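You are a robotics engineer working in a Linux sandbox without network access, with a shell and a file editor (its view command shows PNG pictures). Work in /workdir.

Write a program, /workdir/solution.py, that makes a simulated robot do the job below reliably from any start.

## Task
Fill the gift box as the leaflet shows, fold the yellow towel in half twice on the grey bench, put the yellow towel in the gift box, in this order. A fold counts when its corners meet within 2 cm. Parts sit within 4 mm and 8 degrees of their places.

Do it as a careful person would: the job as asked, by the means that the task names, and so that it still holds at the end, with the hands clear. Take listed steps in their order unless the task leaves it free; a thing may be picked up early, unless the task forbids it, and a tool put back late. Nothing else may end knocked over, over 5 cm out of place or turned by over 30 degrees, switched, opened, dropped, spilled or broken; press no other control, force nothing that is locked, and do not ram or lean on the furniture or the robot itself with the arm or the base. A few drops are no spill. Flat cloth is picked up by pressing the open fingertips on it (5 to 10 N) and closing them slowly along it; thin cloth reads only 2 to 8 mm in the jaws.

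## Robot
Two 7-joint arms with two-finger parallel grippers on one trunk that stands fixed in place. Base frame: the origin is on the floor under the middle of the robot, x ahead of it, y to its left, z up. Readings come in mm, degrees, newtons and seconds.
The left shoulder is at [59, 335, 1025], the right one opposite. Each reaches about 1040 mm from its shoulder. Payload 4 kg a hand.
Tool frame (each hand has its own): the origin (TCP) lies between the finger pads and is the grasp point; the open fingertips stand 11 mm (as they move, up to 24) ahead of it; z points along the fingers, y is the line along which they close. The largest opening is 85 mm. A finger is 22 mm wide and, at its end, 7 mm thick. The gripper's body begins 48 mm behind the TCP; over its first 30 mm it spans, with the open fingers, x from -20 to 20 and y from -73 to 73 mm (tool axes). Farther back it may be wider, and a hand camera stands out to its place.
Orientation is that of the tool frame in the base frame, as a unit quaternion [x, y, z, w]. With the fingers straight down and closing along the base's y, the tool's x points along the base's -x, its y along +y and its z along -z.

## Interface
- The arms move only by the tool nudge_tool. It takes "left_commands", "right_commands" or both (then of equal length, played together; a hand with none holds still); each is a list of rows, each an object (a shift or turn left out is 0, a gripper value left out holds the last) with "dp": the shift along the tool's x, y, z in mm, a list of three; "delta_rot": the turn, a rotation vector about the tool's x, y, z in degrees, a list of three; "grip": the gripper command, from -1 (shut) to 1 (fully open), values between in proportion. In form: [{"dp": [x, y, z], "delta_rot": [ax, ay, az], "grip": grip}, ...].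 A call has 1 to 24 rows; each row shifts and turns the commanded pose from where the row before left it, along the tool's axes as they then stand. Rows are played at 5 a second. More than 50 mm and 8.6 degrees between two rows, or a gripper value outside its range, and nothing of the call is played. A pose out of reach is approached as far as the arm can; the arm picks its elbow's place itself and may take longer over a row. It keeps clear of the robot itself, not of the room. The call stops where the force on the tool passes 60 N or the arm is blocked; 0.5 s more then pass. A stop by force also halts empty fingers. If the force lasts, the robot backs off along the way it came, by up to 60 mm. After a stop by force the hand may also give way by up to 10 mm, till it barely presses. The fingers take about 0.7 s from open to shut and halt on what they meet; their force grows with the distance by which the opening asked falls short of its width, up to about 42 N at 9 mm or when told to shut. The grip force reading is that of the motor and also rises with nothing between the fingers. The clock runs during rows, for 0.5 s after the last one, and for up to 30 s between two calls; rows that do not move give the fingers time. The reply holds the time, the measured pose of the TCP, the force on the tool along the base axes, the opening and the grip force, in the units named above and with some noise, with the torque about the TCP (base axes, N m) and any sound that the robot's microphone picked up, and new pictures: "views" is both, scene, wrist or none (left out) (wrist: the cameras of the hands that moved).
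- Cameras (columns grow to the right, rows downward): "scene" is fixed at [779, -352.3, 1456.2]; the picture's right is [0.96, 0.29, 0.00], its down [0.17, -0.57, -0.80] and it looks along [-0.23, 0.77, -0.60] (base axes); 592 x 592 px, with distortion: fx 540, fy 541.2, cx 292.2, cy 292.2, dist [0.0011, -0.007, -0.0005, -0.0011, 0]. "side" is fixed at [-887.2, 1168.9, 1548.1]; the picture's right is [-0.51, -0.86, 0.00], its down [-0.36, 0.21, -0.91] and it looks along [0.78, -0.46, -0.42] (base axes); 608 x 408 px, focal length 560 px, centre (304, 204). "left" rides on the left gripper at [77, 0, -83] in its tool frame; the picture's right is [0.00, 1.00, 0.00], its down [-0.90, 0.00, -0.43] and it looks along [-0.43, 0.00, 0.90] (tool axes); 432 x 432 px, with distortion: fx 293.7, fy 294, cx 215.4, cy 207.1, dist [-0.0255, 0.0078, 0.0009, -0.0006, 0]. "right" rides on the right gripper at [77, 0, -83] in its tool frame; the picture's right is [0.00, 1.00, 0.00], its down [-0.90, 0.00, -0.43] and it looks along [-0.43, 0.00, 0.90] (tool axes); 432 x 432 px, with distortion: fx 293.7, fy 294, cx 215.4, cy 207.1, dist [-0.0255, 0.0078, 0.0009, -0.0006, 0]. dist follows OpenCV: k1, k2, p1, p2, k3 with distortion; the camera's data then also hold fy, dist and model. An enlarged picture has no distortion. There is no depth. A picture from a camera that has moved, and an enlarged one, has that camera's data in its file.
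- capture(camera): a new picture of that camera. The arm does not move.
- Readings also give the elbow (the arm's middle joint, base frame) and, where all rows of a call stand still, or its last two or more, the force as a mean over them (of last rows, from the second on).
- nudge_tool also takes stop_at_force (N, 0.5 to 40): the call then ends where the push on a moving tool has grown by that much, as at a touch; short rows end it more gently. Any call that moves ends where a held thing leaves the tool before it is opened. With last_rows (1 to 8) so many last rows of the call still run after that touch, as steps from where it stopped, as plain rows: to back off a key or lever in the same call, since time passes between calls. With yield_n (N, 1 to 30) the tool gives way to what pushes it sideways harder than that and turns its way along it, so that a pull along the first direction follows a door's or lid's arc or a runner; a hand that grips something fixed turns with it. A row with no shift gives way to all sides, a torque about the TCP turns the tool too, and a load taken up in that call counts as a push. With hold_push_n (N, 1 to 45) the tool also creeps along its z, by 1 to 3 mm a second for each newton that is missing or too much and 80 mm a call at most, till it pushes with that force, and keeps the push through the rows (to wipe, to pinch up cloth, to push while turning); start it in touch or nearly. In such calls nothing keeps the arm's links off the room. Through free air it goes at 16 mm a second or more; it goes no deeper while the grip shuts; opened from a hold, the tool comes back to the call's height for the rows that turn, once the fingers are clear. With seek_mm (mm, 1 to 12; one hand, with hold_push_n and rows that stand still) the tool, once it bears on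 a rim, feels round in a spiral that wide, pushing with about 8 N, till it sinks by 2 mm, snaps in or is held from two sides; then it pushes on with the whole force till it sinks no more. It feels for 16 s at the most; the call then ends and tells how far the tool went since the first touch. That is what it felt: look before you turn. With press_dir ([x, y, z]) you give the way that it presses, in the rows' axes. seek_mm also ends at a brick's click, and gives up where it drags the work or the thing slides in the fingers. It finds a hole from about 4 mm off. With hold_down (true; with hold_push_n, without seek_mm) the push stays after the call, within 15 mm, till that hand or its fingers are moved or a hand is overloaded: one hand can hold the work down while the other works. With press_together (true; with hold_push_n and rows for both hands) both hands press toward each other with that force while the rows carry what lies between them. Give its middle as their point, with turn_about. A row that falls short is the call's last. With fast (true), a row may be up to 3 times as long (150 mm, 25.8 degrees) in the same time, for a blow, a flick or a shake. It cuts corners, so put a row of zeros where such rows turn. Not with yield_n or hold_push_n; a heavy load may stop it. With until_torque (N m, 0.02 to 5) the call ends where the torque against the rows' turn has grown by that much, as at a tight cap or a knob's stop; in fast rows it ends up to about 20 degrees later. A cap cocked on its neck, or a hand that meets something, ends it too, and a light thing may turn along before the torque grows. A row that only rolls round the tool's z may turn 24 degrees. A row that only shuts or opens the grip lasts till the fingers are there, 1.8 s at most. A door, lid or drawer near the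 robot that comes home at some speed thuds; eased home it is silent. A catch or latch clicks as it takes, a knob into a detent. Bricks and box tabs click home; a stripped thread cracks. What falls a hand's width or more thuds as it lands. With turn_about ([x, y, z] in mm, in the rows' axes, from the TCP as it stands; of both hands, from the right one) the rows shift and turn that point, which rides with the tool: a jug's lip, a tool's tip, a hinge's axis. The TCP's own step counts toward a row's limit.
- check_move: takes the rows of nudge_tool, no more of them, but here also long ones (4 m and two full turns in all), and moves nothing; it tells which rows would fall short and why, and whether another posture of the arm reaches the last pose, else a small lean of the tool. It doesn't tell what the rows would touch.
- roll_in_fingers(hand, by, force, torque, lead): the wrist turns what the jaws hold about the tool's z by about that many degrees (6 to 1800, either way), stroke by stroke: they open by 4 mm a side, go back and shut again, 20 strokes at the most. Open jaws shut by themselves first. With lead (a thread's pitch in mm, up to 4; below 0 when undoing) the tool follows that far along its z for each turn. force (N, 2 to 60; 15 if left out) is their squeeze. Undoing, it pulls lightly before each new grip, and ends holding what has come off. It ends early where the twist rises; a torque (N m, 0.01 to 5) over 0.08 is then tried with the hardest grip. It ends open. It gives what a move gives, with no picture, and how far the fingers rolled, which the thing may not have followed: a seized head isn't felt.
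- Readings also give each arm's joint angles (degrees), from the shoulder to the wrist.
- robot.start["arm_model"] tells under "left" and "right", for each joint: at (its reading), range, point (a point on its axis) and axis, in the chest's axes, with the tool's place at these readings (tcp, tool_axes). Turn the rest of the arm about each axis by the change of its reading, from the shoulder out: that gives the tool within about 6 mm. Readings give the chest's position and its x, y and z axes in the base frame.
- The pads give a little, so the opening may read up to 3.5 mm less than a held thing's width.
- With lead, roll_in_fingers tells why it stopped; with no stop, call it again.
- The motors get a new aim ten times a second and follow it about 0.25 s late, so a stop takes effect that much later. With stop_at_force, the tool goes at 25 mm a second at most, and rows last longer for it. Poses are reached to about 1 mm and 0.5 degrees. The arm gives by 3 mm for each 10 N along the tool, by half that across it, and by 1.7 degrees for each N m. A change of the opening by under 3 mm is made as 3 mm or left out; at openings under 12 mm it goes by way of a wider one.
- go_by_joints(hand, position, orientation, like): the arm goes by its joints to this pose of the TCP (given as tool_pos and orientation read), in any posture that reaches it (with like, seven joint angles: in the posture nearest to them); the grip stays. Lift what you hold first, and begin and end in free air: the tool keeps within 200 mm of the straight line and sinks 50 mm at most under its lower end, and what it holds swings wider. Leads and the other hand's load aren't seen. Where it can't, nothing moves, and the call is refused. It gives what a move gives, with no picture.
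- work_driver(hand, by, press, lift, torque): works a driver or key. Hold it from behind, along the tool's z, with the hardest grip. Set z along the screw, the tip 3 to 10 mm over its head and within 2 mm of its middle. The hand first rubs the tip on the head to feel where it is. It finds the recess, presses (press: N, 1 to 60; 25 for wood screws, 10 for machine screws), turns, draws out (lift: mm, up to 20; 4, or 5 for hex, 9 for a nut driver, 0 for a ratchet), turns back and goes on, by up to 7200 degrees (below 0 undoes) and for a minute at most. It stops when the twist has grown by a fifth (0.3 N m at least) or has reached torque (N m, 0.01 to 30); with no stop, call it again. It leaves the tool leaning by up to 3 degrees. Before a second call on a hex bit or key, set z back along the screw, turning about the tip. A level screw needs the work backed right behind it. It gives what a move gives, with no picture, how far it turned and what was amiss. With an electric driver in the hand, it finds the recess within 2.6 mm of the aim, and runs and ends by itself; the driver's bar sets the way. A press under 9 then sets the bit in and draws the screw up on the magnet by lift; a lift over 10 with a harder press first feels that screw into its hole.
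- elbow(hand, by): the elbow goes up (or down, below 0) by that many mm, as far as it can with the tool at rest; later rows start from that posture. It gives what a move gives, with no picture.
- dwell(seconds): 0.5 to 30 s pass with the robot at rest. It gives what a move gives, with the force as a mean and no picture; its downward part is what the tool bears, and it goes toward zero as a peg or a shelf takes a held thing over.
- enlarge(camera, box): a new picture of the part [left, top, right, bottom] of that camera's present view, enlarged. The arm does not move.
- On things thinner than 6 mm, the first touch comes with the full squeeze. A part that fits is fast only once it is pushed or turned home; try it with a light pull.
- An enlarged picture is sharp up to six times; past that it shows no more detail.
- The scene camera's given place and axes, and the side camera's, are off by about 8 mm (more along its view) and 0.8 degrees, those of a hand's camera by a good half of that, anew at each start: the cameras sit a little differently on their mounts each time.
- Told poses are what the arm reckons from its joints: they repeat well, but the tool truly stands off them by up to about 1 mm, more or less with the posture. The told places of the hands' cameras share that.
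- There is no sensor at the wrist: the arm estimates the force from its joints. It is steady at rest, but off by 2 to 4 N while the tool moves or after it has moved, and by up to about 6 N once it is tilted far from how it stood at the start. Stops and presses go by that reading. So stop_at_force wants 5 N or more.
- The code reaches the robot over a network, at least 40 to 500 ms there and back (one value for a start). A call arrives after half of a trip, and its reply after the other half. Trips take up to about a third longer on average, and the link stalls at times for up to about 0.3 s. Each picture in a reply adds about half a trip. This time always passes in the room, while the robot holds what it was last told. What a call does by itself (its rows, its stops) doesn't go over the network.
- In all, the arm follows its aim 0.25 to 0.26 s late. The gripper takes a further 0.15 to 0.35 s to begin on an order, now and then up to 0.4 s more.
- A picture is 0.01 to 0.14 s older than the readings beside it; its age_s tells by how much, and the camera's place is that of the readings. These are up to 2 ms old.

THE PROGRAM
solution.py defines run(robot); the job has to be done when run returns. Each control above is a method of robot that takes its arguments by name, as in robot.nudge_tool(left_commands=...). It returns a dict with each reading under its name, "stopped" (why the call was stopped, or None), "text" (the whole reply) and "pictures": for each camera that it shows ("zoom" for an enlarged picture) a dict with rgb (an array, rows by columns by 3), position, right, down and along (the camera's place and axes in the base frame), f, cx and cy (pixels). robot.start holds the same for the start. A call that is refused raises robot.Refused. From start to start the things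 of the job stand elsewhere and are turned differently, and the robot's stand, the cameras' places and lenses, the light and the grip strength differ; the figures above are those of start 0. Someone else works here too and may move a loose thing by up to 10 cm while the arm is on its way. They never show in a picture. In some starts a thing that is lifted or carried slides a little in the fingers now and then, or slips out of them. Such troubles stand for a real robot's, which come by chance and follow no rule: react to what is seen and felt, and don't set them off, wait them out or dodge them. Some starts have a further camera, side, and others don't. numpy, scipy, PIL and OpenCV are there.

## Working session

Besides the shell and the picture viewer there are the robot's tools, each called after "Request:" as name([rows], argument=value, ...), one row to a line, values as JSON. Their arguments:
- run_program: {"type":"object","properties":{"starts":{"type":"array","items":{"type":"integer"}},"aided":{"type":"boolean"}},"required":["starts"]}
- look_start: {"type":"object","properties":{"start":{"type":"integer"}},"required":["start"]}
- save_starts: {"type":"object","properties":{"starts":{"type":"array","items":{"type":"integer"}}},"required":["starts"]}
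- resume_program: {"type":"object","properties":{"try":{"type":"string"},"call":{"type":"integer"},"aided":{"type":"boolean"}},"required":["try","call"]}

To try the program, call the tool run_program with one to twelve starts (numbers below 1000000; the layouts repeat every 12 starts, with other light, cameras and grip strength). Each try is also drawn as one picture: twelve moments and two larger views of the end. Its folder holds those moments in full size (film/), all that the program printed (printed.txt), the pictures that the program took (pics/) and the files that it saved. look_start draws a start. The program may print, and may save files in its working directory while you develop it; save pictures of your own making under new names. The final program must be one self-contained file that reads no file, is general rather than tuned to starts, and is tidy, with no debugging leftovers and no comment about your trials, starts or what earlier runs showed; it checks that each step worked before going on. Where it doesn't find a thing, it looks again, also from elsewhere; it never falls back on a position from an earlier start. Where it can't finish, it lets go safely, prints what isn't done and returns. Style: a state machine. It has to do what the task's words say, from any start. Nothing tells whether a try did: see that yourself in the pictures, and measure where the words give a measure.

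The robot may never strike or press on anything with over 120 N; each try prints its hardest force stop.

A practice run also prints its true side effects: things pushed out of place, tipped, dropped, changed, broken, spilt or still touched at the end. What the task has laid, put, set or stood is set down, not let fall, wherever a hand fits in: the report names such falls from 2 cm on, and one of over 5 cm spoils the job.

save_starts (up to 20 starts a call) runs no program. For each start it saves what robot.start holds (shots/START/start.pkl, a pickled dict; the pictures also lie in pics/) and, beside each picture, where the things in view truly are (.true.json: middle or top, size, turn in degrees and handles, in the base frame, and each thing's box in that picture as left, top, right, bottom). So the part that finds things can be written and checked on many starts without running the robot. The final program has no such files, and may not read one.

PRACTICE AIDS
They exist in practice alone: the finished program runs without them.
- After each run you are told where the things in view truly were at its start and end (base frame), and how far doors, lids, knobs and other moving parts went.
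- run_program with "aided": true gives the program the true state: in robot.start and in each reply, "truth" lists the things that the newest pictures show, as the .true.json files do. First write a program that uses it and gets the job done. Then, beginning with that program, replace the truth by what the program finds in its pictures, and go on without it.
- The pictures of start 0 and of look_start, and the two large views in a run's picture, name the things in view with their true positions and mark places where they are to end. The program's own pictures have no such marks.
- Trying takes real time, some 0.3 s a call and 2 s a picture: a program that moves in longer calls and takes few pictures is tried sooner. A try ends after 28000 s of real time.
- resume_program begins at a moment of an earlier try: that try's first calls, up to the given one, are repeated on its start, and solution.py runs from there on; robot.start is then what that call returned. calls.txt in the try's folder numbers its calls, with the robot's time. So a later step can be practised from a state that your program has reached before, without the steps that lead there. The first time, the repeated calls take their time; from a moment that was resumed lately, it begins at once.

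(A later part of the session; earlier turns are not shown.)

```bash
cd /workdir; ls; ls dev; wc -l dev/*.py
```

```text
__pycache__
dev
old
pics
runs
shots
solution.py
start0
v
cc
cl
d_exp.py
d_rec.py
e20.py
e21.py
e22.py
e23.py
e30.py
e31.py
e32.py
fake.py
fits030.pkl
fits030b.pkl
fits030c.pkl
lg
lib.py
m_box.py
m_cloth.py
m_col.py
m_geo.py
m_hand.py
m_job1.py
m_kin.py
m_out.py
m_pack.py
m_part.py
m_plan.py
m_rig.py
mk
mont.py
mounts029.pkl
mounts030.pkl
mx
pk
t_b.py
t_b2.py
t_c.py
t_c2.py
t_c3.py
t_cv.py
t_d.py
t_d2.py
t_drift.py
t_f.py
t_f2.py
t_fb.py
t_g.py
t_g2.py
t_h.py
t_h2.py
t_h3.py
t_hem.py
t_l.py
t_lay.py
t_m.py
t_m2.py
t_ne.py
t_p.py
t_q.py
t_q2.py
t_s.py
t_s2.py
t_sw.py
t_tab.py
t_v.py
x1.py
x2.py
x_base.py
    23 dev/d_exp.py
    43 dev/d_rec.py
    18 dev/e20.py
    22 dev/e21.py
    29 dev/e22.py
    32 dev/e23.py
    28 dev/e30.py
    17 dev/e31.py
    15 dev/e32.py
    36 dev/fake.py
    55 dev/lib.py
   118 dev/m_box.py
   306 dev/m_cloth.py
    79 dev/m_col.py
   107 dev/m_geo.py
    44 dev/m_hand.py
    92 dev/m_job1.py
   109 dev/m_kin.py
   122 dev/m_out.py
   310 dev/m_pack.py
   400 dev/m_part.py
   141 dev/m_plan.py
   241 dev/m_rig.py
    15 dev/mont.py
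    17 dev/t_b.py
    47 dev/t_b2.py
    13 dev/t_c.py
    25 dev/t_c2.py
    12 dev/t_c3.py
    12 dev/t_cv.py
    11 dev/t_d.py
     9 dev/t_d2.py
    13 dev/t_drift.py
    18 dev/t_f.py
     5 dev/t_f2.py
    21 dev/t_fb.py
    36 dev/t_g.py
     6 dev/t_g2.py
    17 dev/t_h.py
    18 dev/t_h2.py
    32 dev/t_h3.py
    13 dev/t_hem.py
    14 dev/t_l.py
    17 dev/t_lay.py
    16 dev/t_m.py
    16 dev/t_m2.py
    15 dev/t_ne.py
    17 dev/t_p.py
    13 dev/t_q.py
    10 dev/t_q2.py
    23 dev/t_s.py
    35 dev/t_s2.py
    14 dev/t_sw.py
    20 dev/t_tab.py
     8 dev/t_v.py
    20 dev/x1.py
    44 dev/x2.py
    23 dev/x_base.py
  3032 total
```

```bash
cd /workdir/dev; cat m_geo.py m_kin.py m_rig.py
```

```text
import functools
import math

import cv2
import numpy as np
from scipy import ndimage, optimize
from scipy.spatial.transform import Rotation

UP = np.array([0.0, 0.0, 1.0])


# ---------------------------------------------------------------- geometry

def norm(v):
    return float(np.linalg.norm(v))


def unit(v):
    v = np.asarray(v, float)
    return v / (np.linalg.norm(v, axis=-1, keepdims=True) + 1e-12)


def level(v):
    """The horizontal part of a vector."""
    return np.array([v[0], v[1], 0.0])


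def at_height(p, z):
    return np.array([p[0], p[1], z], float)


def heading(deg):
    return np.array([math.cos(math.radians(deg)), math.sin(math.radians(deg)), 0.0])


def azimuth(v):
    return math.degrees(math.atan2(v[1], v[0]))


def wrap(deg):
    return (deg + 180.0) % 360.0 - 180.0


def from_rotvec(rad):
    return cv2.Rodrigues(np.asarray(rad, float))[0]


def to_rotvec(R):
    return Rotation.from_matrix(R).as_rotvec()


def turn(axis, deg):
    return from_rotvec(unit(axis) * math.radians(deg))


def angle_between(a, b):
    return math.degrees(math.acos(np.clip(unit(a) @ unit(b), -1, 1)))


def turn_between(Ra, Rb):
    return math.degrees(math.acos(np.clip((np.trace(Ra.T @ Rb) - 1) / 2, -1, 1)))


def frame(z, x):
    """The axes (as columns) with this z and with x as near as can be to the given one."""
    z = unit(z)
    x = unit(np.asarray(x, float) - z * (z @ x))
    return np.column_stack([x, np.cross(z, x), z])


def tool_down(camera_side, lean=0.0, towards=None):
    """Fingers down, the camera on the side with this azimuth; the fingers then lean by `lean` degrees."""
    R = frame(-UP, heading(camera_side))
    return turn(np.cross(heading(camera_side if towards is None else towards), UP), lean) @ R


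class Pose:
    """A rigid placement: a position in mm and axes as columns."""

    def __init__(self, p, R=None):
        self.p = np.array(p, float)
        self.R = np.eye(3) if R is None else np.array(R, float)

    def __mul__(self, other):
        return Pose(self.p + self.R @ other.p, self.R @ other.R)

    def inverse(self):
        return Pose(-self.R.T @ self.p, self.R.T)

    def apply(self, points):
        return np.asarray(points, float) @ self.R.T + self.p

    def local(self, points):
        return (np.asarray(points, float) - self.p) @ self.R

    def shifted(self, d):
        return Pose(self.p + d, self.R)

    def backed(self, mm):
        return Pose(self.p - mm * self.R[:, 2], self.R)

    def nudged(self, x):
        """Shifted by x[:3] (mm) and turned about its own origin by x[3:] (rad), in the outer axes."""
        return Pose(self.p + x[:3], from_rotvec(x[3:6]) @ self.R)

    def towards(self, other, t):
        return Pose(self.p + t * (other.p - self.p), self.R @ from_rotvec(t * to_rotvec(self.R.T @ other.R)))


# ---------------------------------------------------------------- arm kinematics

def turns_about(axis, rad):
    """A stack of rotation matrices about the y (1) or z (2) axis."""
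    c, s = np.cos(rad), np.sin(rad)
    i, j = (0, 1) if axis == 2 else (2, 0)
    R = np.zeros(np.shape(rad) + (3, 3))
    R[..., axis, axis] = 1
    R[..., i, i], R[..., i, j], R[..., j, i], R[..., j, j] = c, -s, s, c
    return R


class Kinematics:
    """The arm as a ball shoulder, an elbow and a ball wrist; good to a few degrees."""

    SWIVELS = np.radians(np.arange(-80, 81, 10))

    def __init__(self, model, chest):
        point, axis, tcp = chest.apply(model["point"]), np.array(model["axis"]) @ chest.R.T, chest.apply(model["tcp"])
        self.facing = chest.R
        self.shoulder = at_height(point[0], point[1][2])
        self.upper, self.fore = norm(point[3] - self.shoulder), norm(point[5] - point[3])
        self.hand = norm(tcp - point[5])
        self.sign = np.ones(7)
        self.sign[0::2] = np.sign([axis[0][2], axis[2] @ (point[3] - point[1]),
                                   axis[4] @ (point[5] - point[3]), axis[6] @ (tcp - point[5])])
        self.low, self.high = np.array(model["range"], float).T

    def span(self, pose):
        """How far the wrist is from the shoulder."""
        return norm(pose.backed(self.hand).p - self.shoulder)

    def postures(self, pose):
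        """Joint angles, elbow places and swivel angles of the postures that reach the pose."""
        wrist = pose.p - self.hand * pose.R[:, 2]
        span = norm(wrist - self.shoulder)
        if not 230 < span < self.upper + self.fore - 8:
            return np.zeros((0, 7)), np.zeros((0, 3)), np.zeros(0)
        line = (wrist - self.shoulder) / span
        above = unit(UP - line * line[2])
        along = (span ** 2 + self.upper ** 2 - self.fore ** 2) / (2 * span)
        out = np.outer(np.cos(self.SWIVELS), above) + np.outer(np.sin(self.SWIVELS), np.cross(line, above))
        elbow = self.shoulder + along * line + math.sqrt(self.upper ** 2 - along ** 2) * out
        a, b = unit(elbow - self.shoulder) @ self.facing, unit(wrist - elbow) @ self.facing
        found = []
        for back in (1, -1):
            q1, q2 = np.arctan2(back * a[:, 1], back * a[:, 0]), back * np.arccos(a[:, 2])
            R = turns_about(2, q1) @ turns_about(1, q2)
            f = np.einsum("nji,nj->ni", R, b)
            q3, q4 = np.arctan2(f[:, 1], f[:, 0]), np.arccos(f[:, 2])
            R = R @ turns_about(2, q3) @ turns_about(1, q4)
            W = R.transpose(0, 2, 1) @ self.facing.T @ (pose.R * [-1, -1, 1])
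            for flip in (1, -1):
                q5 = np.arctan2(flip * W[:, 1, 2], flip * W[:, 0, 2])
                q6 = flip * np.arccos(np.clip(W[:, 2, 2], -1, 1))
                q7 = np.arctan2(flip * W[:, 2, 1], -flip * W[:, 2, 0])
                found.append(np.degrees(np.column_stack([q1, q2, q3, q4, q5, q6, q7])) * self.sign)
        return np.vstack(found), np.tile(elbow, (4, 1)), np.tile(np.degrees(self.SWIVELS), 4)

    def slack(self, q):
        return np.minimum(q - self.low, self.high - q).min(axis=-1)

    def strain(self, q, swivel):
        """Low for postures with the elbow up and the joints far from their ends."""
        return (np.abs(swivel) * 0.5 + 0.15 * np.abs(q[:, 2]) + 0.1 * np.abs(q[:, 4]) + 0.05 * np.abs(q[:, 6])
                + 3 * np.maximum(0, 18 - self.slack(q)))

    def follow(self, poses, near=None, bound=False):
        """The best unbroken run of postures through the poses, as (strain, joint angles); None if there is none.

        It begins preferably near the given joint angles or, if `bound`, right at them."""
        cost = runs = None
        for pose in poses:
            q, elbow, swivel = self.postures(pose)
            ok = (self.slack(q) > 2) & (elbow[:, 2] > self.shoulder[2] - 60) & (np.abs(q[:, 4]) < 120)
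            if not ok.any():
                return None
            q, own = q[ok], self.strain(q[ok], swivel[ok]) / len(poses)
            if runs is None:
                jump = 0.0 if near is None else np.abs(q - near).max(axis=1)
                cost = own + np.where(bound & (jump > 35), np.inf, 0.3 * jump)
                runs = q[:, None]
                continue
            jump = np.abs(q[:, None] - runs[None, :, -1]).max(axis=2)
            total = cost[None] + np.where(jump < 50, 0.1 * jump, np.inf)
            best = total.argmin(axis=1)
            cost = total.min(axis=1) + own
            runs = np.concatenate([runs[best], q[:, None]], axis=1)
        return (float(cost.min()), runs[cost.argmin()]) if np.isfinite(cost.min()) else None

    def tool(self, q):
        """The tool's pose at these joint angles."""
        R, p = self.facing, self.shoulder
        for i, a in enumerate(np.radians(np.asarray(q) * self.sign)):
            R = R @ turns_about(1 if i % 2 else 2, a)
            if i % 2:
                p = p + R[:, 2] * (self.upper, self.fore, self.hand)[i // 2]
        return Pose(p, R * [-1, -1, 1])

    def stations(self, start, end, height):
        """Postures on the way from one to another, with the arm raised so that the tool is at least this high."""
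        count, lifters = max(2, math.ceil(np.abs(end - start).max() / 45)), np.eye(7)[1::2]
        for q in np.linspace(start, end, count + 1)[1:-1]:
            for _ in range(25):
                if self.tool(q).p[2] < height:
                    q = q + 3 * unit([self.tool(q + step).p[2] - self.tool(q).p[2] for step in lifters]) @ lifters
            yield np.clip(q, self.low + 5, self.high - 5)


# ---------------------------------------------------------------- cameras

class View:
    """One picture, freed of its distortion, with its camera; an enlarged one knows the whole picture it is part of."""

    def __init__(self, picture, camera, base, mount, tool=None, whole=None, opening=85.0):
        self.camera, self.mount, self.whole, self.opening, self.cache = camera, mount, whole, opening, {}
        axes = np.column_stack([picture["right"], picture["down"], picture["along"]])
        self.told = base * Pose(picture["position"], Rotation.from_matrix(axes).as_matrix())
        self.tool = Pose(tool.p, self.told.R @ HAND_CAMERA.R.T) if tool else None
        if tool:
            self.told = self.tool * HAND_CAMERA
        self.f = np.array([picture["f"], picture.get("fy", picture["f"])], float)
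        self.c = np.array([picture["cx"], picture["cy"]], float)
        self.rgb = np.ascontiguousarray(picture["rgb"])
        self.size = np.array(self.rgb.shape[1::-1])
        if np.any(picture.get("dist", 0)):
            K = np.array([[self.f[0], 0, self.c[0]], [0, self.f[1], self.c[1]], [0, 0, 1]])
            maps = cv2.initUndistortRectifyMap(K, np.array(picture["dist"], float), None, K, self.rgb.shape[1::-1], cv2.CV_32FC1)
            self.rgb = cv2.remap(self.rgb, *maps, cv2.INTER_CUBIC, borderMode=cv2.BORDER_REPLICATE)

    @property
    def pose(self):
        return self.told * Pose(self.mount[:3], from_rotvec(self.mount[3:]))

    def project(self, points, pose=None):
        q = (pose or self.pose).local(points)
        return q[..., :2] / np.maximum(q[..., 2:], 1.0) * self.f + self.c

    def rays(self, pixels):
        n = (np.asarray(pixels, float) - self.c) / self.f
        return unit(np.concatenate([n, np.ones(n.shape[:-1] + (1,))], axis=-1) @ self.pose.R.T)

    def on_level(self, pixels, z):
        rays, eye = self.rays(pixels), self.pose.p
        return eye + rays * ((z - eye[2]) / np.minimum(rays[..., 2], -1e-3))[..., None]

    def inside(self, pixels, margin=0.0):
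        return ((pixels >= margin) & (pixels <= self.size - 1 - margin)).all(axis=-1)

    def pixels_per_mm(self, point):
        return self.f[0] / max(self.pose.local(point)[2], 1.0)


# ---------------------------------------------------------------- the robot

class Trouble(Exception):
    """A step did not work; the message says what was seen or felt."""


class Arm:
    def __init__(self, rig, name):
        self.rig, self.name = rig, name
        self.kin = Kinematics(rig.robot.start["arm_model"][name], rig.base * Pose(rig.readings["chest position"]))
        self.opening = 85.0

    def read(self, what):
        return np.array(self.rig.readings[f"{self.name}_{what}"], float)

    @property
    def pose(self):
        return self.rig.base * Pose(self.read("tool_pos"), Rotation.from_quat(self.read("orientation")).as_matrix())

    def misses(self, pose):
        return norm(self.pose.p - pose.p) > 22 or turn_between(self.pose.R, pose.R) > 6

    @property
    def joints(self):
        return self.read("joint angles")

    @property
    def width(self):
        return float(self.read("width"))

    @property
    def force(self):
        return self.rig.base.R @ self.read("force")


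class Rig:
    """The robot's controls in the bench's frame: x along its front edge, y away from the robot, z up from its top."""

    def __init__(self, robot, bench):
        self.robot, self.readings, self.base = robot, dict(robot.start), bench.inverse()
        self.left, self.right = Arm(self, "left"), Arm(self, "right")
        self.mounts = {name: np.zeros(6) for name in ("left", "right", "scene", "side")}
        self.lenses = {name: View(p, name, self.base, self.mounts[name]) for name, p in robot.start["pictures"].items()}

    def call(self, control, **arguments):
        reply = getattr(self.robot, control)(**arguments)
        self.readings.update(reply)
        return reply

    def rows(self, paths, speed, spin):
        """Rows that take each arm through its poses, all arms in step; also the pose after each row."""
        rows, poses = {arm: [] for arm in paths}, {arm: [arm.pose] for arm in paths}
        for goals in zip(*paths.values()):
            legs = {arm: (poses[arm][-1], goal) for arm, goal in zip(paths, goals)}
            count = max(max(norm(b.p - a.p) * 5 / speed, turn_between(a.R, b.R) * 5 / spin) for a, b in legs.values())
            count = max(1, math.ceil(count - 1e-6))
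            for arm, (a, b) in legs.items():
                for i in range(count):
                    poses[arm].append(a.towards(b, (i + 1) / count) if i + 1 < count else b)
                    step = poses[arm][-2].inverse() * poses[arm][-1]
                    rows[arm].append({"dp": step.p.tolist(), "delta_rot": np.degrees(to_rotvec(step.R)).tolist()})
        return rows, poses

    def move(self, paths, speed=240.0, spin=41.0, opening=None, **options):
        """Moves the arms along straight legs ({arm: [poses]}, mm/s, deg/s); returns why it stopped, or None."""
        rows, poses = self.rows(paths, speed, spin)
        if opening is not None:
            for arm in paths:
                rows[arm][0]["grip"], arm.opening = grip_command(opening), opening
        total = len(next(iter(rows.values())))
        size = math.ceil(total / math.ceil(total / 24))
        for i in range(0, total, size):
            reply = self.call("nudge_tool", **{f"{a.name}_commands": rows[a][i:i + size] for a in paths}, **options)
            due = {arm: poses[arm][min(i + size, total)] for arm in paths}
            if not reply["stopped"] and any(arm.misses(due[arm]) for arm in paths):
                self.call("dwell", seconds=1.0)
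            if reply["stopped"] or any(arm.misses(due[arm]) for arm in paths):
                return reply["stopped"] or "fell short"
        return None

    def go(self, paths, **options):
        """A move that has to come to its end."""
        why = self.move(paths, **options)
        if why:
            raise Trouble(f"a move was cut short ({why})")

    def swing(self, arm, pose, like):
        """Goes to a pose in free air by the joints; tells whether there was a way."""
        told = self.base.inverse() * pose
        try:
            why = self.call("go_by_joints", hand=arm.name, position=told.p.tolist(),
                            orientation=Rotation.from_matrix(told.R).as_quat().tolist(), like=[float(a) for a in like])["stopped"]
        except self.robot.Refused:
            return False
        if why:
            raise Trouble(f"the {arm.name} arm was stopped on its way ({why})")
        return True

    def travel(self, arm, goal, then=(), opening=None):
        """Goes through free air to the goal, in a posture from which the poses after it can be followed."""
        kin, ahead = arm.kin, densely([goal, *then])
        best = kin.follow(ahead, arm.joints)
        if best is None:
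            raise Trouble(f"the {arm.name} arm cannot reach the place")
        for way in ways_between(arm.pose, goal):
            run = kin.follow(densely([arm.pose, *way]) + ahead[1:], arm.joints, bound=True)
            if run and np.abs(run[1][-1] - best[1][-1]).max() < 60:
                if not self.move({arm: way}, opening=opening):
                    return
                break
        high = kin.follow(densely([aloft(goal), goal]) + ahead[1:], arm.joints)
        entry, posture = (aloft(goal), high[1][0]) if high else (goal, best[1][0])
        if arm.pose.p[2] < SAFE_HEIGHT - 5:
            self.move({arm: [aloft(arm.pose)]})
        if not self.swing(arm, entry, posture):
            for station in kin.stations(arm.joints, posture, SAFE_HEIGHT + 40):
                self.swing(arm, kin.tool(station), station)
            if not self.swing(arm, entry, posture):
                raise Trouble(f"the {arm.name} arm finds no way to the place")
        self.go({arm: [goal]}, opening=opening)

    def grip(self, arms, *openings, **options):
        """Sets the fingers to each of the openings in turn."""
        rows = [{"grip": grip_command(mm)} for mm in openings]
        for arm in arms:
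            arm.opening = openings[-1]
        return self.call("nudge_tool", **{f"{arm.name}_commands": rows for arm in arms}, **options)["stopped"]

    def view(self, picture, camera, whole=None):
        arm = getattr(self, camera, None)
        return View(picture, camera, self.base, self.mounts[camera], arm and arm.pose, whole, arm and arm.width)

    def look(self, camera, steady=False):
        """A new picture; with `steady` the arm first comes fully to rest."""
        if steady:
            self.call("dwell", seconds=0.5)
        self.lenses[camera] = self.view(self.call("capture", camera=camera)["pictures"][camera], camera)
        return self.lenses[camera]

    def look_at(self, camera, point, radius):
        """An enlarged picture of the ball with this centre and radius, within the camera's last picture."""
        whole = self.lenses[camera]
        side = float(np.clip(2 * radius * whole.pixels_per_mm(point), whole.size.min() / 6, whole.size.min()))
        corner = np.clip(whole.project(point) - side / 2, 0, whole.size - side)
        picture = self.call("enlarge", camera=camera, box=[int(v) for v in (*corner, *(corner + side))])["pictures"]["zoom"]
        return self.view(picture, camera, whole)


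HAND_CAMERA = Pose([76.8, 0.0, -83.0], frame([-0.4305, 0.0, 0.9026], [0.0, 1.0, 0.0]))


SAFE_HEIGHT = 230.0


def aloft(pose):
    """The pose drawn back and up to where the arm may swing freely."""
    way = unit(UP - pose.R[:, 2])
    return pose.shifted(way * max(0.0, SAFE_HEIGHT - pose.p[2]) / way[2])


def ways_between(a, b):
    """Ways through free air: straight, if the hand stays high enough so, and aloft, rolling either way round."""
    rim = [[x, y * side, z] for x, y, z in ((0, 45, 24), (102, 18, -78), (82, 47, -166), (0, 73, -60), (-56, 21, -86)) for side in (-1, 1)]
    lows = [pose.apply(rim)[:, 2].min() for pose in densely([a, b])]
    if min(lows) > min(lows[0], lows[-1], 110) - 12:
        yield [b]
    high_a, high_b = aloft(a), aloft(b)
    swing = unit(np.cross(a.R[:, 2], b.R[:, 2])) * math.radians(angle_between(a.R[:, 2], b.R[:, 2]))
    roll = azimuth((from_rotvec(swing) @ a.R).T @ b.R[:, 0])
    for roll in (roll, roll - math.copysign(360, roll)):
        yield [*(Pose(high_a.p + t * (high_b.p - high_a.p), from_rotvec(t * swing) @ a.R @ turn(UP, t * roll)) for t in np.linspace(0, 1, 5)), b]


def viewpoint(arm, target, side, tilt, distance):
    """The pose from which the hand's camera, on that side and tilted outward, has the target above the fingers."""
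    about = np.cross(level(target - arm.kin.shoulder), UP)
    for lean in sorted(range(-70, 71, 2), key=abs):
        R = turn(about, lean) @ tool_down(side, -tilt)
        pose = Pose(target - R @ HAND_CAMERA.apply(distance * unit([0, -0.15, 1])), R)
        if 300 < arm.kin.span(pose) < 695:
            return pose
    raise Trouble(f"the {arm.name} arm cannot get a view of the place")


def densely(poses):
    """The path through the poses, in steps that the arm's postures can be followed along."""
    path = [poses[0]]
    for a, b in zip(poses, poses[1:]):
        count = math.ceil(max(norm(b.p - a.p) / 70, turn_between(a.R, b.R) / 18, 0.5))
        path += [a.towards(b, (i + 1) / count) for i in range(count)]
    return path


def grip_command(mm):
    return float(np.clip(mm / 42.5 - 1, -1, 1))
```

```bash
cd /workdir/dev; cat m_cloth.py
```

```text
# ---------------------------------------------------------------- handling the towel

ALONG, AWAY = heading(0), heading(90)
SINGLE_LAYER = 6.2
PARKED = Pose([260.0, -230.0, 280.0], tool_down(100, 10))


def fingertip(R):
    """The lowest edge of the shut fingertips, in the tool's frame."""
    return np.array([np.clip(-63 * R[2, 0], -11, 11), 0.0, 24.0])


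def touching(arm, touch, R, about=None, span=708.0):
    """The pose with the fingertips at `touch`, leaned from R about the axis no more than the arm's reach demands."""
    about = np.cross(level(touch - arm.kin.shoulder), UP) if about is None else about
    for lean in sorted(range(-85, 86), key=abs):
        leaned = turn(about, lean) @ R
        pose = Pose(touch - leaned @ fingertip(leaned), leaned)
        if leaned[2, 2] < 0 and 258 < arm.kin.span(pose) < span:
            return pose
    raise Trouble(f"the {arm.name} hand cannot reach the towel")


class Pinch:
    """Where and how a hand takes up cloth: the pose at the touch, the opening, and its drift per mm of closing."""

    def __init__(self, pose, opening, drift=np.zeros(3), clear=20.0):
        self.pose, self.opening, self.drift, self.clear = pose, opening, drift, clear

    @classmethod
    def at_corner(cls, arm, tip, camera_side, lean=0.0):
        R = tool_down(camera_side, lean)
        pose = touching(arm, at_height(tip.p + 16 * tip.inward, 0), R, R[:, 1], 712)
        return cls(pose, 48.0, R[:, 1] * np.clip(1.41 * R[:, 1] @ tip.inward, -1, 1) * 0.42, 22.0 if tip.flaw < 1 else 45.0)

    @classmethod
    def across(cls, arm, edge, inward, R, about, bite=38.0, drift=0.0, clear=20.0):
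        """One finger comes down beside the edge, the other one `bite` inside it."""
        pose = touching(arm, at_height(edge + inward * (bite - 12) / 2, 0), R, about, 718)
        return cls(pose, bite + 12, inward * drift, clear)


class Cloth:
    """Both hands' work on the towel, in the free lane between the board and the box."""

    def __init__(self, rig, board_edge, box_edge):
        self.rig, self.left, self.right = rig, rig.left, rig.right
        self.bounds = board_edge, box_edge
        self.lane = Pose([min(max(box_edge - 200, board_edge + 150, -10), box_edge - 165), 0.0, 0.0])

    def spot(self, x, y, z):
        return self.lane.apply([x, y, z])

    def grasp(self, arm):
        return arm.pose.apply(fingertip(arm.pose.R))

    def apart(self):
        return norm(self.grasp(self.left) - self.grasp(self.right))

    def holding(self, *arms):
        if any(arm.width < 1.3 for arm in arms):
            raise Trouble("the towel slipped from the fingers")

    def stand_by(self):
        """The right hand waits before the bench with the front of the lane in its camera's view."""
        pose = Pose(self.spot(175, -60, 170), tool_down(135, 38))
        if self.right.misses(pose):
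            self.rig.travel(self.right, pose, opening=50.0)

    def survey(self, x=0.0, y=110.0, z=4.0):
        self.rig.travel(self.left, Pose(self.spot(x, y, 300), tool_down(90, 18)), opening=85.0)
        return outline(self.rig.look("left"), z)

    def make_room(self):
        self.rig.travel(self.left, Pose(self.spot(-280, 130, 280), tool_down(90, 10)))

    def pinch(self, pinches, push=7.0):
        rig = self.rig
        for arm, pinch in pinches.items():
            rig.travel(arm, pinch.pose.shifted((pinch.clear + 55) * UP), [pinch.pose], opening=pinch.opening)
        rig.go({arm: [pinch.pose.shifted(pinch.clear * UP)] for arm, pinch in pinches.items()})
        rows = {}
        for arm, pinch in pinches.items():
            rig.move({arm: [pinch.pose.backed(finger_reach(pinch.opening) - 24).shifted(-3 * UP)]}, speed=25, stop_at_force=5)
            openings = [*np.linspace(pinch.opening, 12, 7), 0.0]
            rows[f"{arm.name}_commands"] = [
                {"grip": grip_command(b), "dp": (pinch.pose.R.T @ pinch.drift * (a - max(b, 6)) + [0, 0, 0.01]).tolist()}
                for a, b in zip(openings, openings[1:])] + [{}] * 3
        rig.call("nudge_tool", **rows, hold_push_n=push)
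        for arm in pinches:
            arm.opening = 0.0
            note('PINCH', arm.name, 'w', arm.width, self.grasp(arm).round(), 'lean', angle_between(arm.pose.R[:, 2], -UP), near_corner(rig, self.grasp(arm)))  #D
        self.holding(*pinches)

    def let_go(self, *arms):
        self.rig.grip(arms, 50.0)
        self.withdraw(*arms)

    def withdraw(self, *arms):
        self.rig.move({arm: [arm.pose.backed(45).shifted(15 * UP), arm.pose.backed(70).shifted(60 * UP)] for arm in arms})

    def two_hands(self, frame, left_x, right_x, way, speed=180.0, facing=40.0):
        """Both hands carry the towel through (y, z, left lean, right lean), their cameras turned inward by `facing`."""
        ahead, axis = azimuth(frame.R[:, 1]), frame.R[:, 0]
        left = [touching(self.left, frame.apply([left_x, y, z]), tool_down(ahead - facing, lean, ahead), axis) for y, z, lean, _ in way]
        right = [touching(self.right, frame.apply([right_x, y, z]), tool_down(ahead + facing, lean, ahead), axis, 712) for y, z, _, lean in way]
        self.rig.go({self.left: left, self.right: right}, speed=speed)
        self.holding(self.left, self.right)

    def set_down(self):
        """Lowers whatever the hands hold into the lane and lets go."""
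        held = [arm for arm in (self.left, self.right) if arm.opening == 0 and arm.width > 1.3]
        for arm in (self.left, self.right):
            if arm not in held and arm.pose.p[2] < 140:
                self.let_go(arm)
        if self.right not in held:
            self.stand_by()
        if held:
            if self.left not in held:
                self.make_room()
            ways = {}
            for arm in held:
                x = 0 if len(held) == 1 else 90 if arm is self.right else -90
                high = max(self.grasp(arm)[2], 60)
                ways[arm] = [touching(arm, self.spot(x, y, z), tool_down(90)) for y, z in ((100, high), (190, 45))]
            self.rig.move(ways, speed=150.0)
            self.let_go(*held)

    # Opening out

    def free_tips(self, ring):
        return [t for t in tips(ring) if -10 < t.p[1] < 335 and t.angle < 150 and self.bounds[0] + 5 < t.p[0] < self.bounds[1] - 30]

    def tell(self, found):  #D
        held = self.grasp(self.right)  #D
        note('TIPS', ' '.join(f'({t.p[0]:.0f},{t.p[1]:.0f} f{t.flaw:.1f} d{norm(t.p - held):.0f} {near_corner(self.rig, t.p)})' for t in found))  #D

    def pinch_left(self, tip, low=20.0, high=160.0, lean=0.0):
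        side = np.clip(wrap(azimuth(tip.inward) - 90) + 90, low, high)
        return {self.left: Pinch.at_corner(self.left, tip, side, lean)}

    def pinch_right(self, tip):
        outward = azimuth(tip.p - self.right.kin.shoulder)
        return {self.right: Pinch.at_corner(self.right, tip, outward + np.clip(wrap(azimuth(tip.inward) - outward), -2, 18))}

    def pinch_top(self, ring):
        R = tool_down(90)
        return {self.left: Pinch(touching(self.left, at_height(ring.mean(axis=0), 0), R, R[:, 1]), 42.0, clear=55.0)}

    def one_hand(self, way, speed=200.0):
        """The left hand carries the towel along the lane through (y, z)."""
        self.rig.go({self.left: [touching(self.left, self.spot(-15, y, z), tool_down(60, 8, 90)) for y, z in way]}, speed=speed)
        self.holding(self.left)

    def wipe_end(self, short):
        """The left hand draws the hanging towel over the bench's edge, so that its lowest corner trails; returns that tip."""
        self.rig.go({self.left: [self.left.pose.shifted(130 * UP)]})
        self.one_hand([(130, 400), (60, 520), (-70, 520), (-70, 170)], 240.0)
        note('HANG', corners(self.rig).round())  #D
        for stage in [(150, 130), (200, 170), (255, 200), (335, 200)][0 if short else 1:]:
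            self.one_hand([stage], 160.0)
            ring = outline(self.rig.look("right"), 4.0)
            if ring[:, 1].min() > 12:
                break
        found = [t for t in self.free_tips(ring) if t.p[1] < min(ring[:, 1].min() + 30, 185)]
        self.tell(found)  #D
        if not found:
            raise Trouble("no end of the towel lies free")
        return min(found, key=lambda t: t.p[1] + 5 * min(t.flaw, 4))

    def stretch(self):
        """Lifts the towel in both hands and draws them apart until it pulls; returns how far apart they are."""
        self.rig.go({arm: [arm.pose.shifted(60 * UP)] for arm in (self.left, self.right) if arm.pose.p[2] < 150})
        width = max(self.apart(), 190.0)
        self.two_hands(self.lane, 140 - width, 140, [(110, 300, 0, 40), (60, 440, 5, 38)])
        if width < 450:
            away = self.left.pose.shifted((455 - width) * -ALONG)
            why = self.rig.move({self.left: [away]}, speed=24.0, stop_at_force=5)
            note('TAUT', width, self.apart(), why and why[:7], self.left.width, self.right.width, corners(self.rig).round())  #D
            if why:
                self.rig.move({self.left: [self.left.pose.shifted(8 * ALONG)]})
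        self.holding(self.left, self.right)
        return self.apart()

    def lay_wide(self, width):
        """Wipes the stretched towel over the bench's edge, lays its hanging corners in front and frees the left hand."""
        depth = np.interp(width, [300, 455], [330, 215])
        self.two_hands(self.lane, 160 - width, 160, [(-65, 400, 0, 25), (-65, depth - 70, 0, 15)], 200.0)
        self.two_hands(self.lane, 160 - width, 160, [(170, depth - 80, 0, 40), (235, depth - 145, 0, 45)], 150.0)
        self.rig.go({self.left: [touching(self.left, self.spot(max(180 - width, -170), 265, 55), tool_down(60))]}, speed=150.0)
        self.let_go(self.left)

    def next_corner(self):
        """The corner that shares a short hem with the one in the right hand, if it lies free."""
        held = self.grasp(self.right)
        found = [t for t in self.free_tips(self.survey(-20)) if t.p[1] < held[1] - 50]
        self.tell(found)  #D
        found = [t for t in found if 170 < norm(t.p - held) < SHORT + 5 and t.p[0] < held[0] - 70 and t.flaw < 2.5]
        return min(found, key=lambda t: t.flaw, default=None)

    def lay_aside(self):
        self.rig.go({self.right: [touching(self.right, self.spot(120, 230, 45), tool_down(120))]})
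        self.let_go(self.right)

    def lay_flat(self, width):
        """Wipes the towel, held by a short hem, over the bench's edge and lays it down with the other hem in front."""
        half = width / 2
        self.two_hands(self.lane, -half, half, [(-60, 440, 15, 35), (-60, 290, 10, 25), (90, 255, 15, 35), (235, 215, 20, 55),
                                                (270, 155, 20, 62), (230, 135, 15, 55), (185, 85, 5, 45), (170, 35, 0, 42)], 150.0)
        self.let_go(self.left, self.right)

    def slide(self, spot, shift):
        """The left hand's shut fingertips press on the towel and draw it over the bench."""
        arm, R = self.left, tool_down(90)
        pose = touching(arm, at_height(spot, 0), R)
        self.rig.travel(arm, pose.shifted(60 * UP), [pose], opening=20.0)
        self.rig.go({arm: [pose.shifted(35 * UP)]})
        self.rig.move({arm: [pose.shifted(-3 * UP)]}, speed=25.0, stop_at_force=5)
        self.rig.move({arm: [arm.pose.shifted(shift)]}, speed=50.0, hold_push_n=4)
        self.rig.move({arm: [arm.pose.shifted(70 * UP)]})

    # Folding

    def lower_hem(self, expected):
        """The frame at the middle of the hem that lies on the bench, from its left corner as the left hand's camera sees it."""
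        corner = expected.apply([-SHORT / 2, 0, 0])
        found = [t for t in tips(outline(self.rig.look("left"), 4.0)) if norm(level(t.p - corner)) < 55 and t.flaw < 3]
        if not found:
            raise Trouble("the towel's lower hem is not where it was laid")
        tip = min(found, key=lambda t: t.flaw)
        hem = tip.paths[0][4:int(min(tip.runs[0], 120) / 2)]
        along = np.linalg.svd(hem - hem.mean(axis=0))[2][0]
        along = unit(level(along * np.sign(along[0])))
        return Pose(at_height(tip.p + along * SHORT / 2, 0), turn(UP, azimuth(along)))

    def fold_once(self, a, b):
        """Takes the near hem by its ends a and b, lays the other hem in front and folds the first one down on it."""
        along = unit(level(b - a))
        inward = np.cross(UP, along)
        ahead = azimuth(inward)
        self.pinch({self.left: Pinch.across(self.left, a + 14 * along, inward, tool_down(ahead - 90, 2, ahead), inward),
                    self.right: Pinch.across(self.right, b - 14 * along, inward, tool_down(ahead + 90, 2, ahead), along)})
        if max(self.left.width, self.right.width) > SINGLE_LAYER + 0.6:
            raise Trouble("the near edge of the towel is not a single layer")
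        half = self.apart() / 2
        self.two_hands(self.lane, -half, half, [(50, 50, 0, 10), (50, 200, 0, 30), (10, 400, 15, 35), (-60, 400, 15, 25)], 200.0, 90.0)
        self.two_hands(self.lane, -half, half, [(-60, 270, 10, 15), (90, 235, 20, 35), (242, 225, 30, 60), (270, 150, 30, 65),
                                                (205, 160, 25, 55), (170, 145, 15, 45), (125, 105, 0, 35)], 150.0, 90.0)
        hem = self.lower_hem(Pose(self.spot(0, 20, 0)))
        note('HEM', hem.apply([[-140, 0, 0], [140, 0, 0]])[:, :2].round(), corners(self.rig).round())  #D
        self.two_hands(hem, -half - 8, half - 8, [(65, 60, 0, 25), (38, 24, 0, 20)], 110.0, 90.0)
        self.slip_out([self.left, self.right], hem.R @ [0, -20, 12], 50.0)

    def slip_out(self, arms, shift, opening):
        """Opens the fingers while they move off the cloth's edge, and lifts them."""
        self.rig.move({arm: [arm.pose.shifted(shift * [0.4, 0.4, 0.25]), arm.pose.shifted(shift)] for arm in arms}, speed=40.0, opening=opening)
        self.rig.move({arm: [arm.pose.shifted(40 * UP), arm.pose.shifted(40 * UP).backed(55)] for arm in arms})

    def fold_again(self, sheet):
        """Takes the right edge of the folded towel in both hands and lays it on the left one."""
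        frame, (width, length) = sheet.frame, sheet.size
        inward, ahead = -frame.R[:, 0], frame.R[:, 1]

        def axes(tilt, lean):
            return turn(frame.R[:, 0], lean) @ tool_down(azimuth(ahead), tilt, azimuth(inward))

        far, near = frame.apply([width, length - 24, 0]), frame.apply([width, 14, 0])
        self.pinch({self.left: Pinch.across(self.left, far, inward, axes(7, 0), inward, drift=0.5),
                    self.right: Pinch.across(self.right, near, inward, axes(7, 20), inward, drift=0.5)})
        half = width / 2
        shy = np.clip(-0.2 * (frame.p[0] + 140), 0, 10)
        way = [(45, 25, 5, 5, 25), (80, 70, 0, 0, 30), (half, half - 38, 0, 5, 33), (half + 45, 75, 0, 10 + shy, 32), (width - 52, 42, 0, 15 + shy, 30)]
        self.rig.go({self.left: [touching(self.left, far + d * inward + z * UP, axes(tilt, 0), inward) for d, z, tilt, _, _ in way],
                     self.right: [touching(self.right, near + d * inward + z * UP, axes(tilt, lean), inward, 716) for d, z, _, tilt, lean in way]},
                    speed=100.0)
        self.holding(self.left, self.right)
        self.slip_out([self.left, self.right], 45 * inward + 5 * UP, 55.0)

    def carry(self, stack, bay):
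        """Takes the folded towel by its open end and lays it along the box's bay, given as the frame of its floor."""
        arm, width = self.left, stack.size[0]
        self.rig.travel(self.right, PARKED)
        inward, grip = stack.frame.R[:, 1], 0.42 * width
        ahead = azimuth(inward)
        self.pinch({arm: Pinch.across(arm, stack.frame.apply([grip, 0, 0]), inward, tool_down(ahead - 90, 16, ahead), inward,
                                      bite=48.0, drift=0.5, clear=32.0)}, push=8.0)
        skew = 90 - angle_between(arm.pose.R[:, 0], UP)
        start = self.grasp(arm)
        self.rig.go({arm: [touching(arm, start + [0, 0, z] + d * inward, turn(inward, -skew) @ tool_down(ahead - 90, tilt, ahead), inward)
                           for d, z, tilt in ((15, 45, 10), (70, 150, 5), (120, 260, 0))]}, speed=110.0)
        self.holding(arm)
        note('LIFTED', arm.width, skew, corners(self.rig).round())  #D
        if bay.R[:, 1] @ (bay.p - arm.kin.shoulder) < 0:
            bay = Pose(bay.p, bay.R @ turn(UP, 180))
        ahead = azimuth(bay.R[:, 1])
        way = [touching(arm, bay.apply([grip - width / 2, y, z]), tool_down(ahead - 90, tilt, ahead), span=716)
               for y, z, tilt in ((95, 290, 0), (105, 185, 0), (70, 150, 0), (5, 100, 0), (-35, 62, 3), (-52, 32, 5))]
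        self.rig.travel(arm, way[0], way[1:])
        self.holding(arm)
        self.rig.go({arm: way[1:2]}, speed=110.0)  #D
        note('OVER', bay.local(corners(self.rig)).round(), angle_between(arm.pose.R[:, 2], -UP)); self.rig.look_at('scene', bay.p + 80 * UP, 220)  #D
        self.rig.go({arm: way[1:]}, speed=110.0)
        self.slip_out([arm], bay.R @ [0, -18, 14], 58.0)
        note('LAID', bay.local(corners(self.rig)).round()); self.rig.look_at('scene', bay.p, 200)  #D
```

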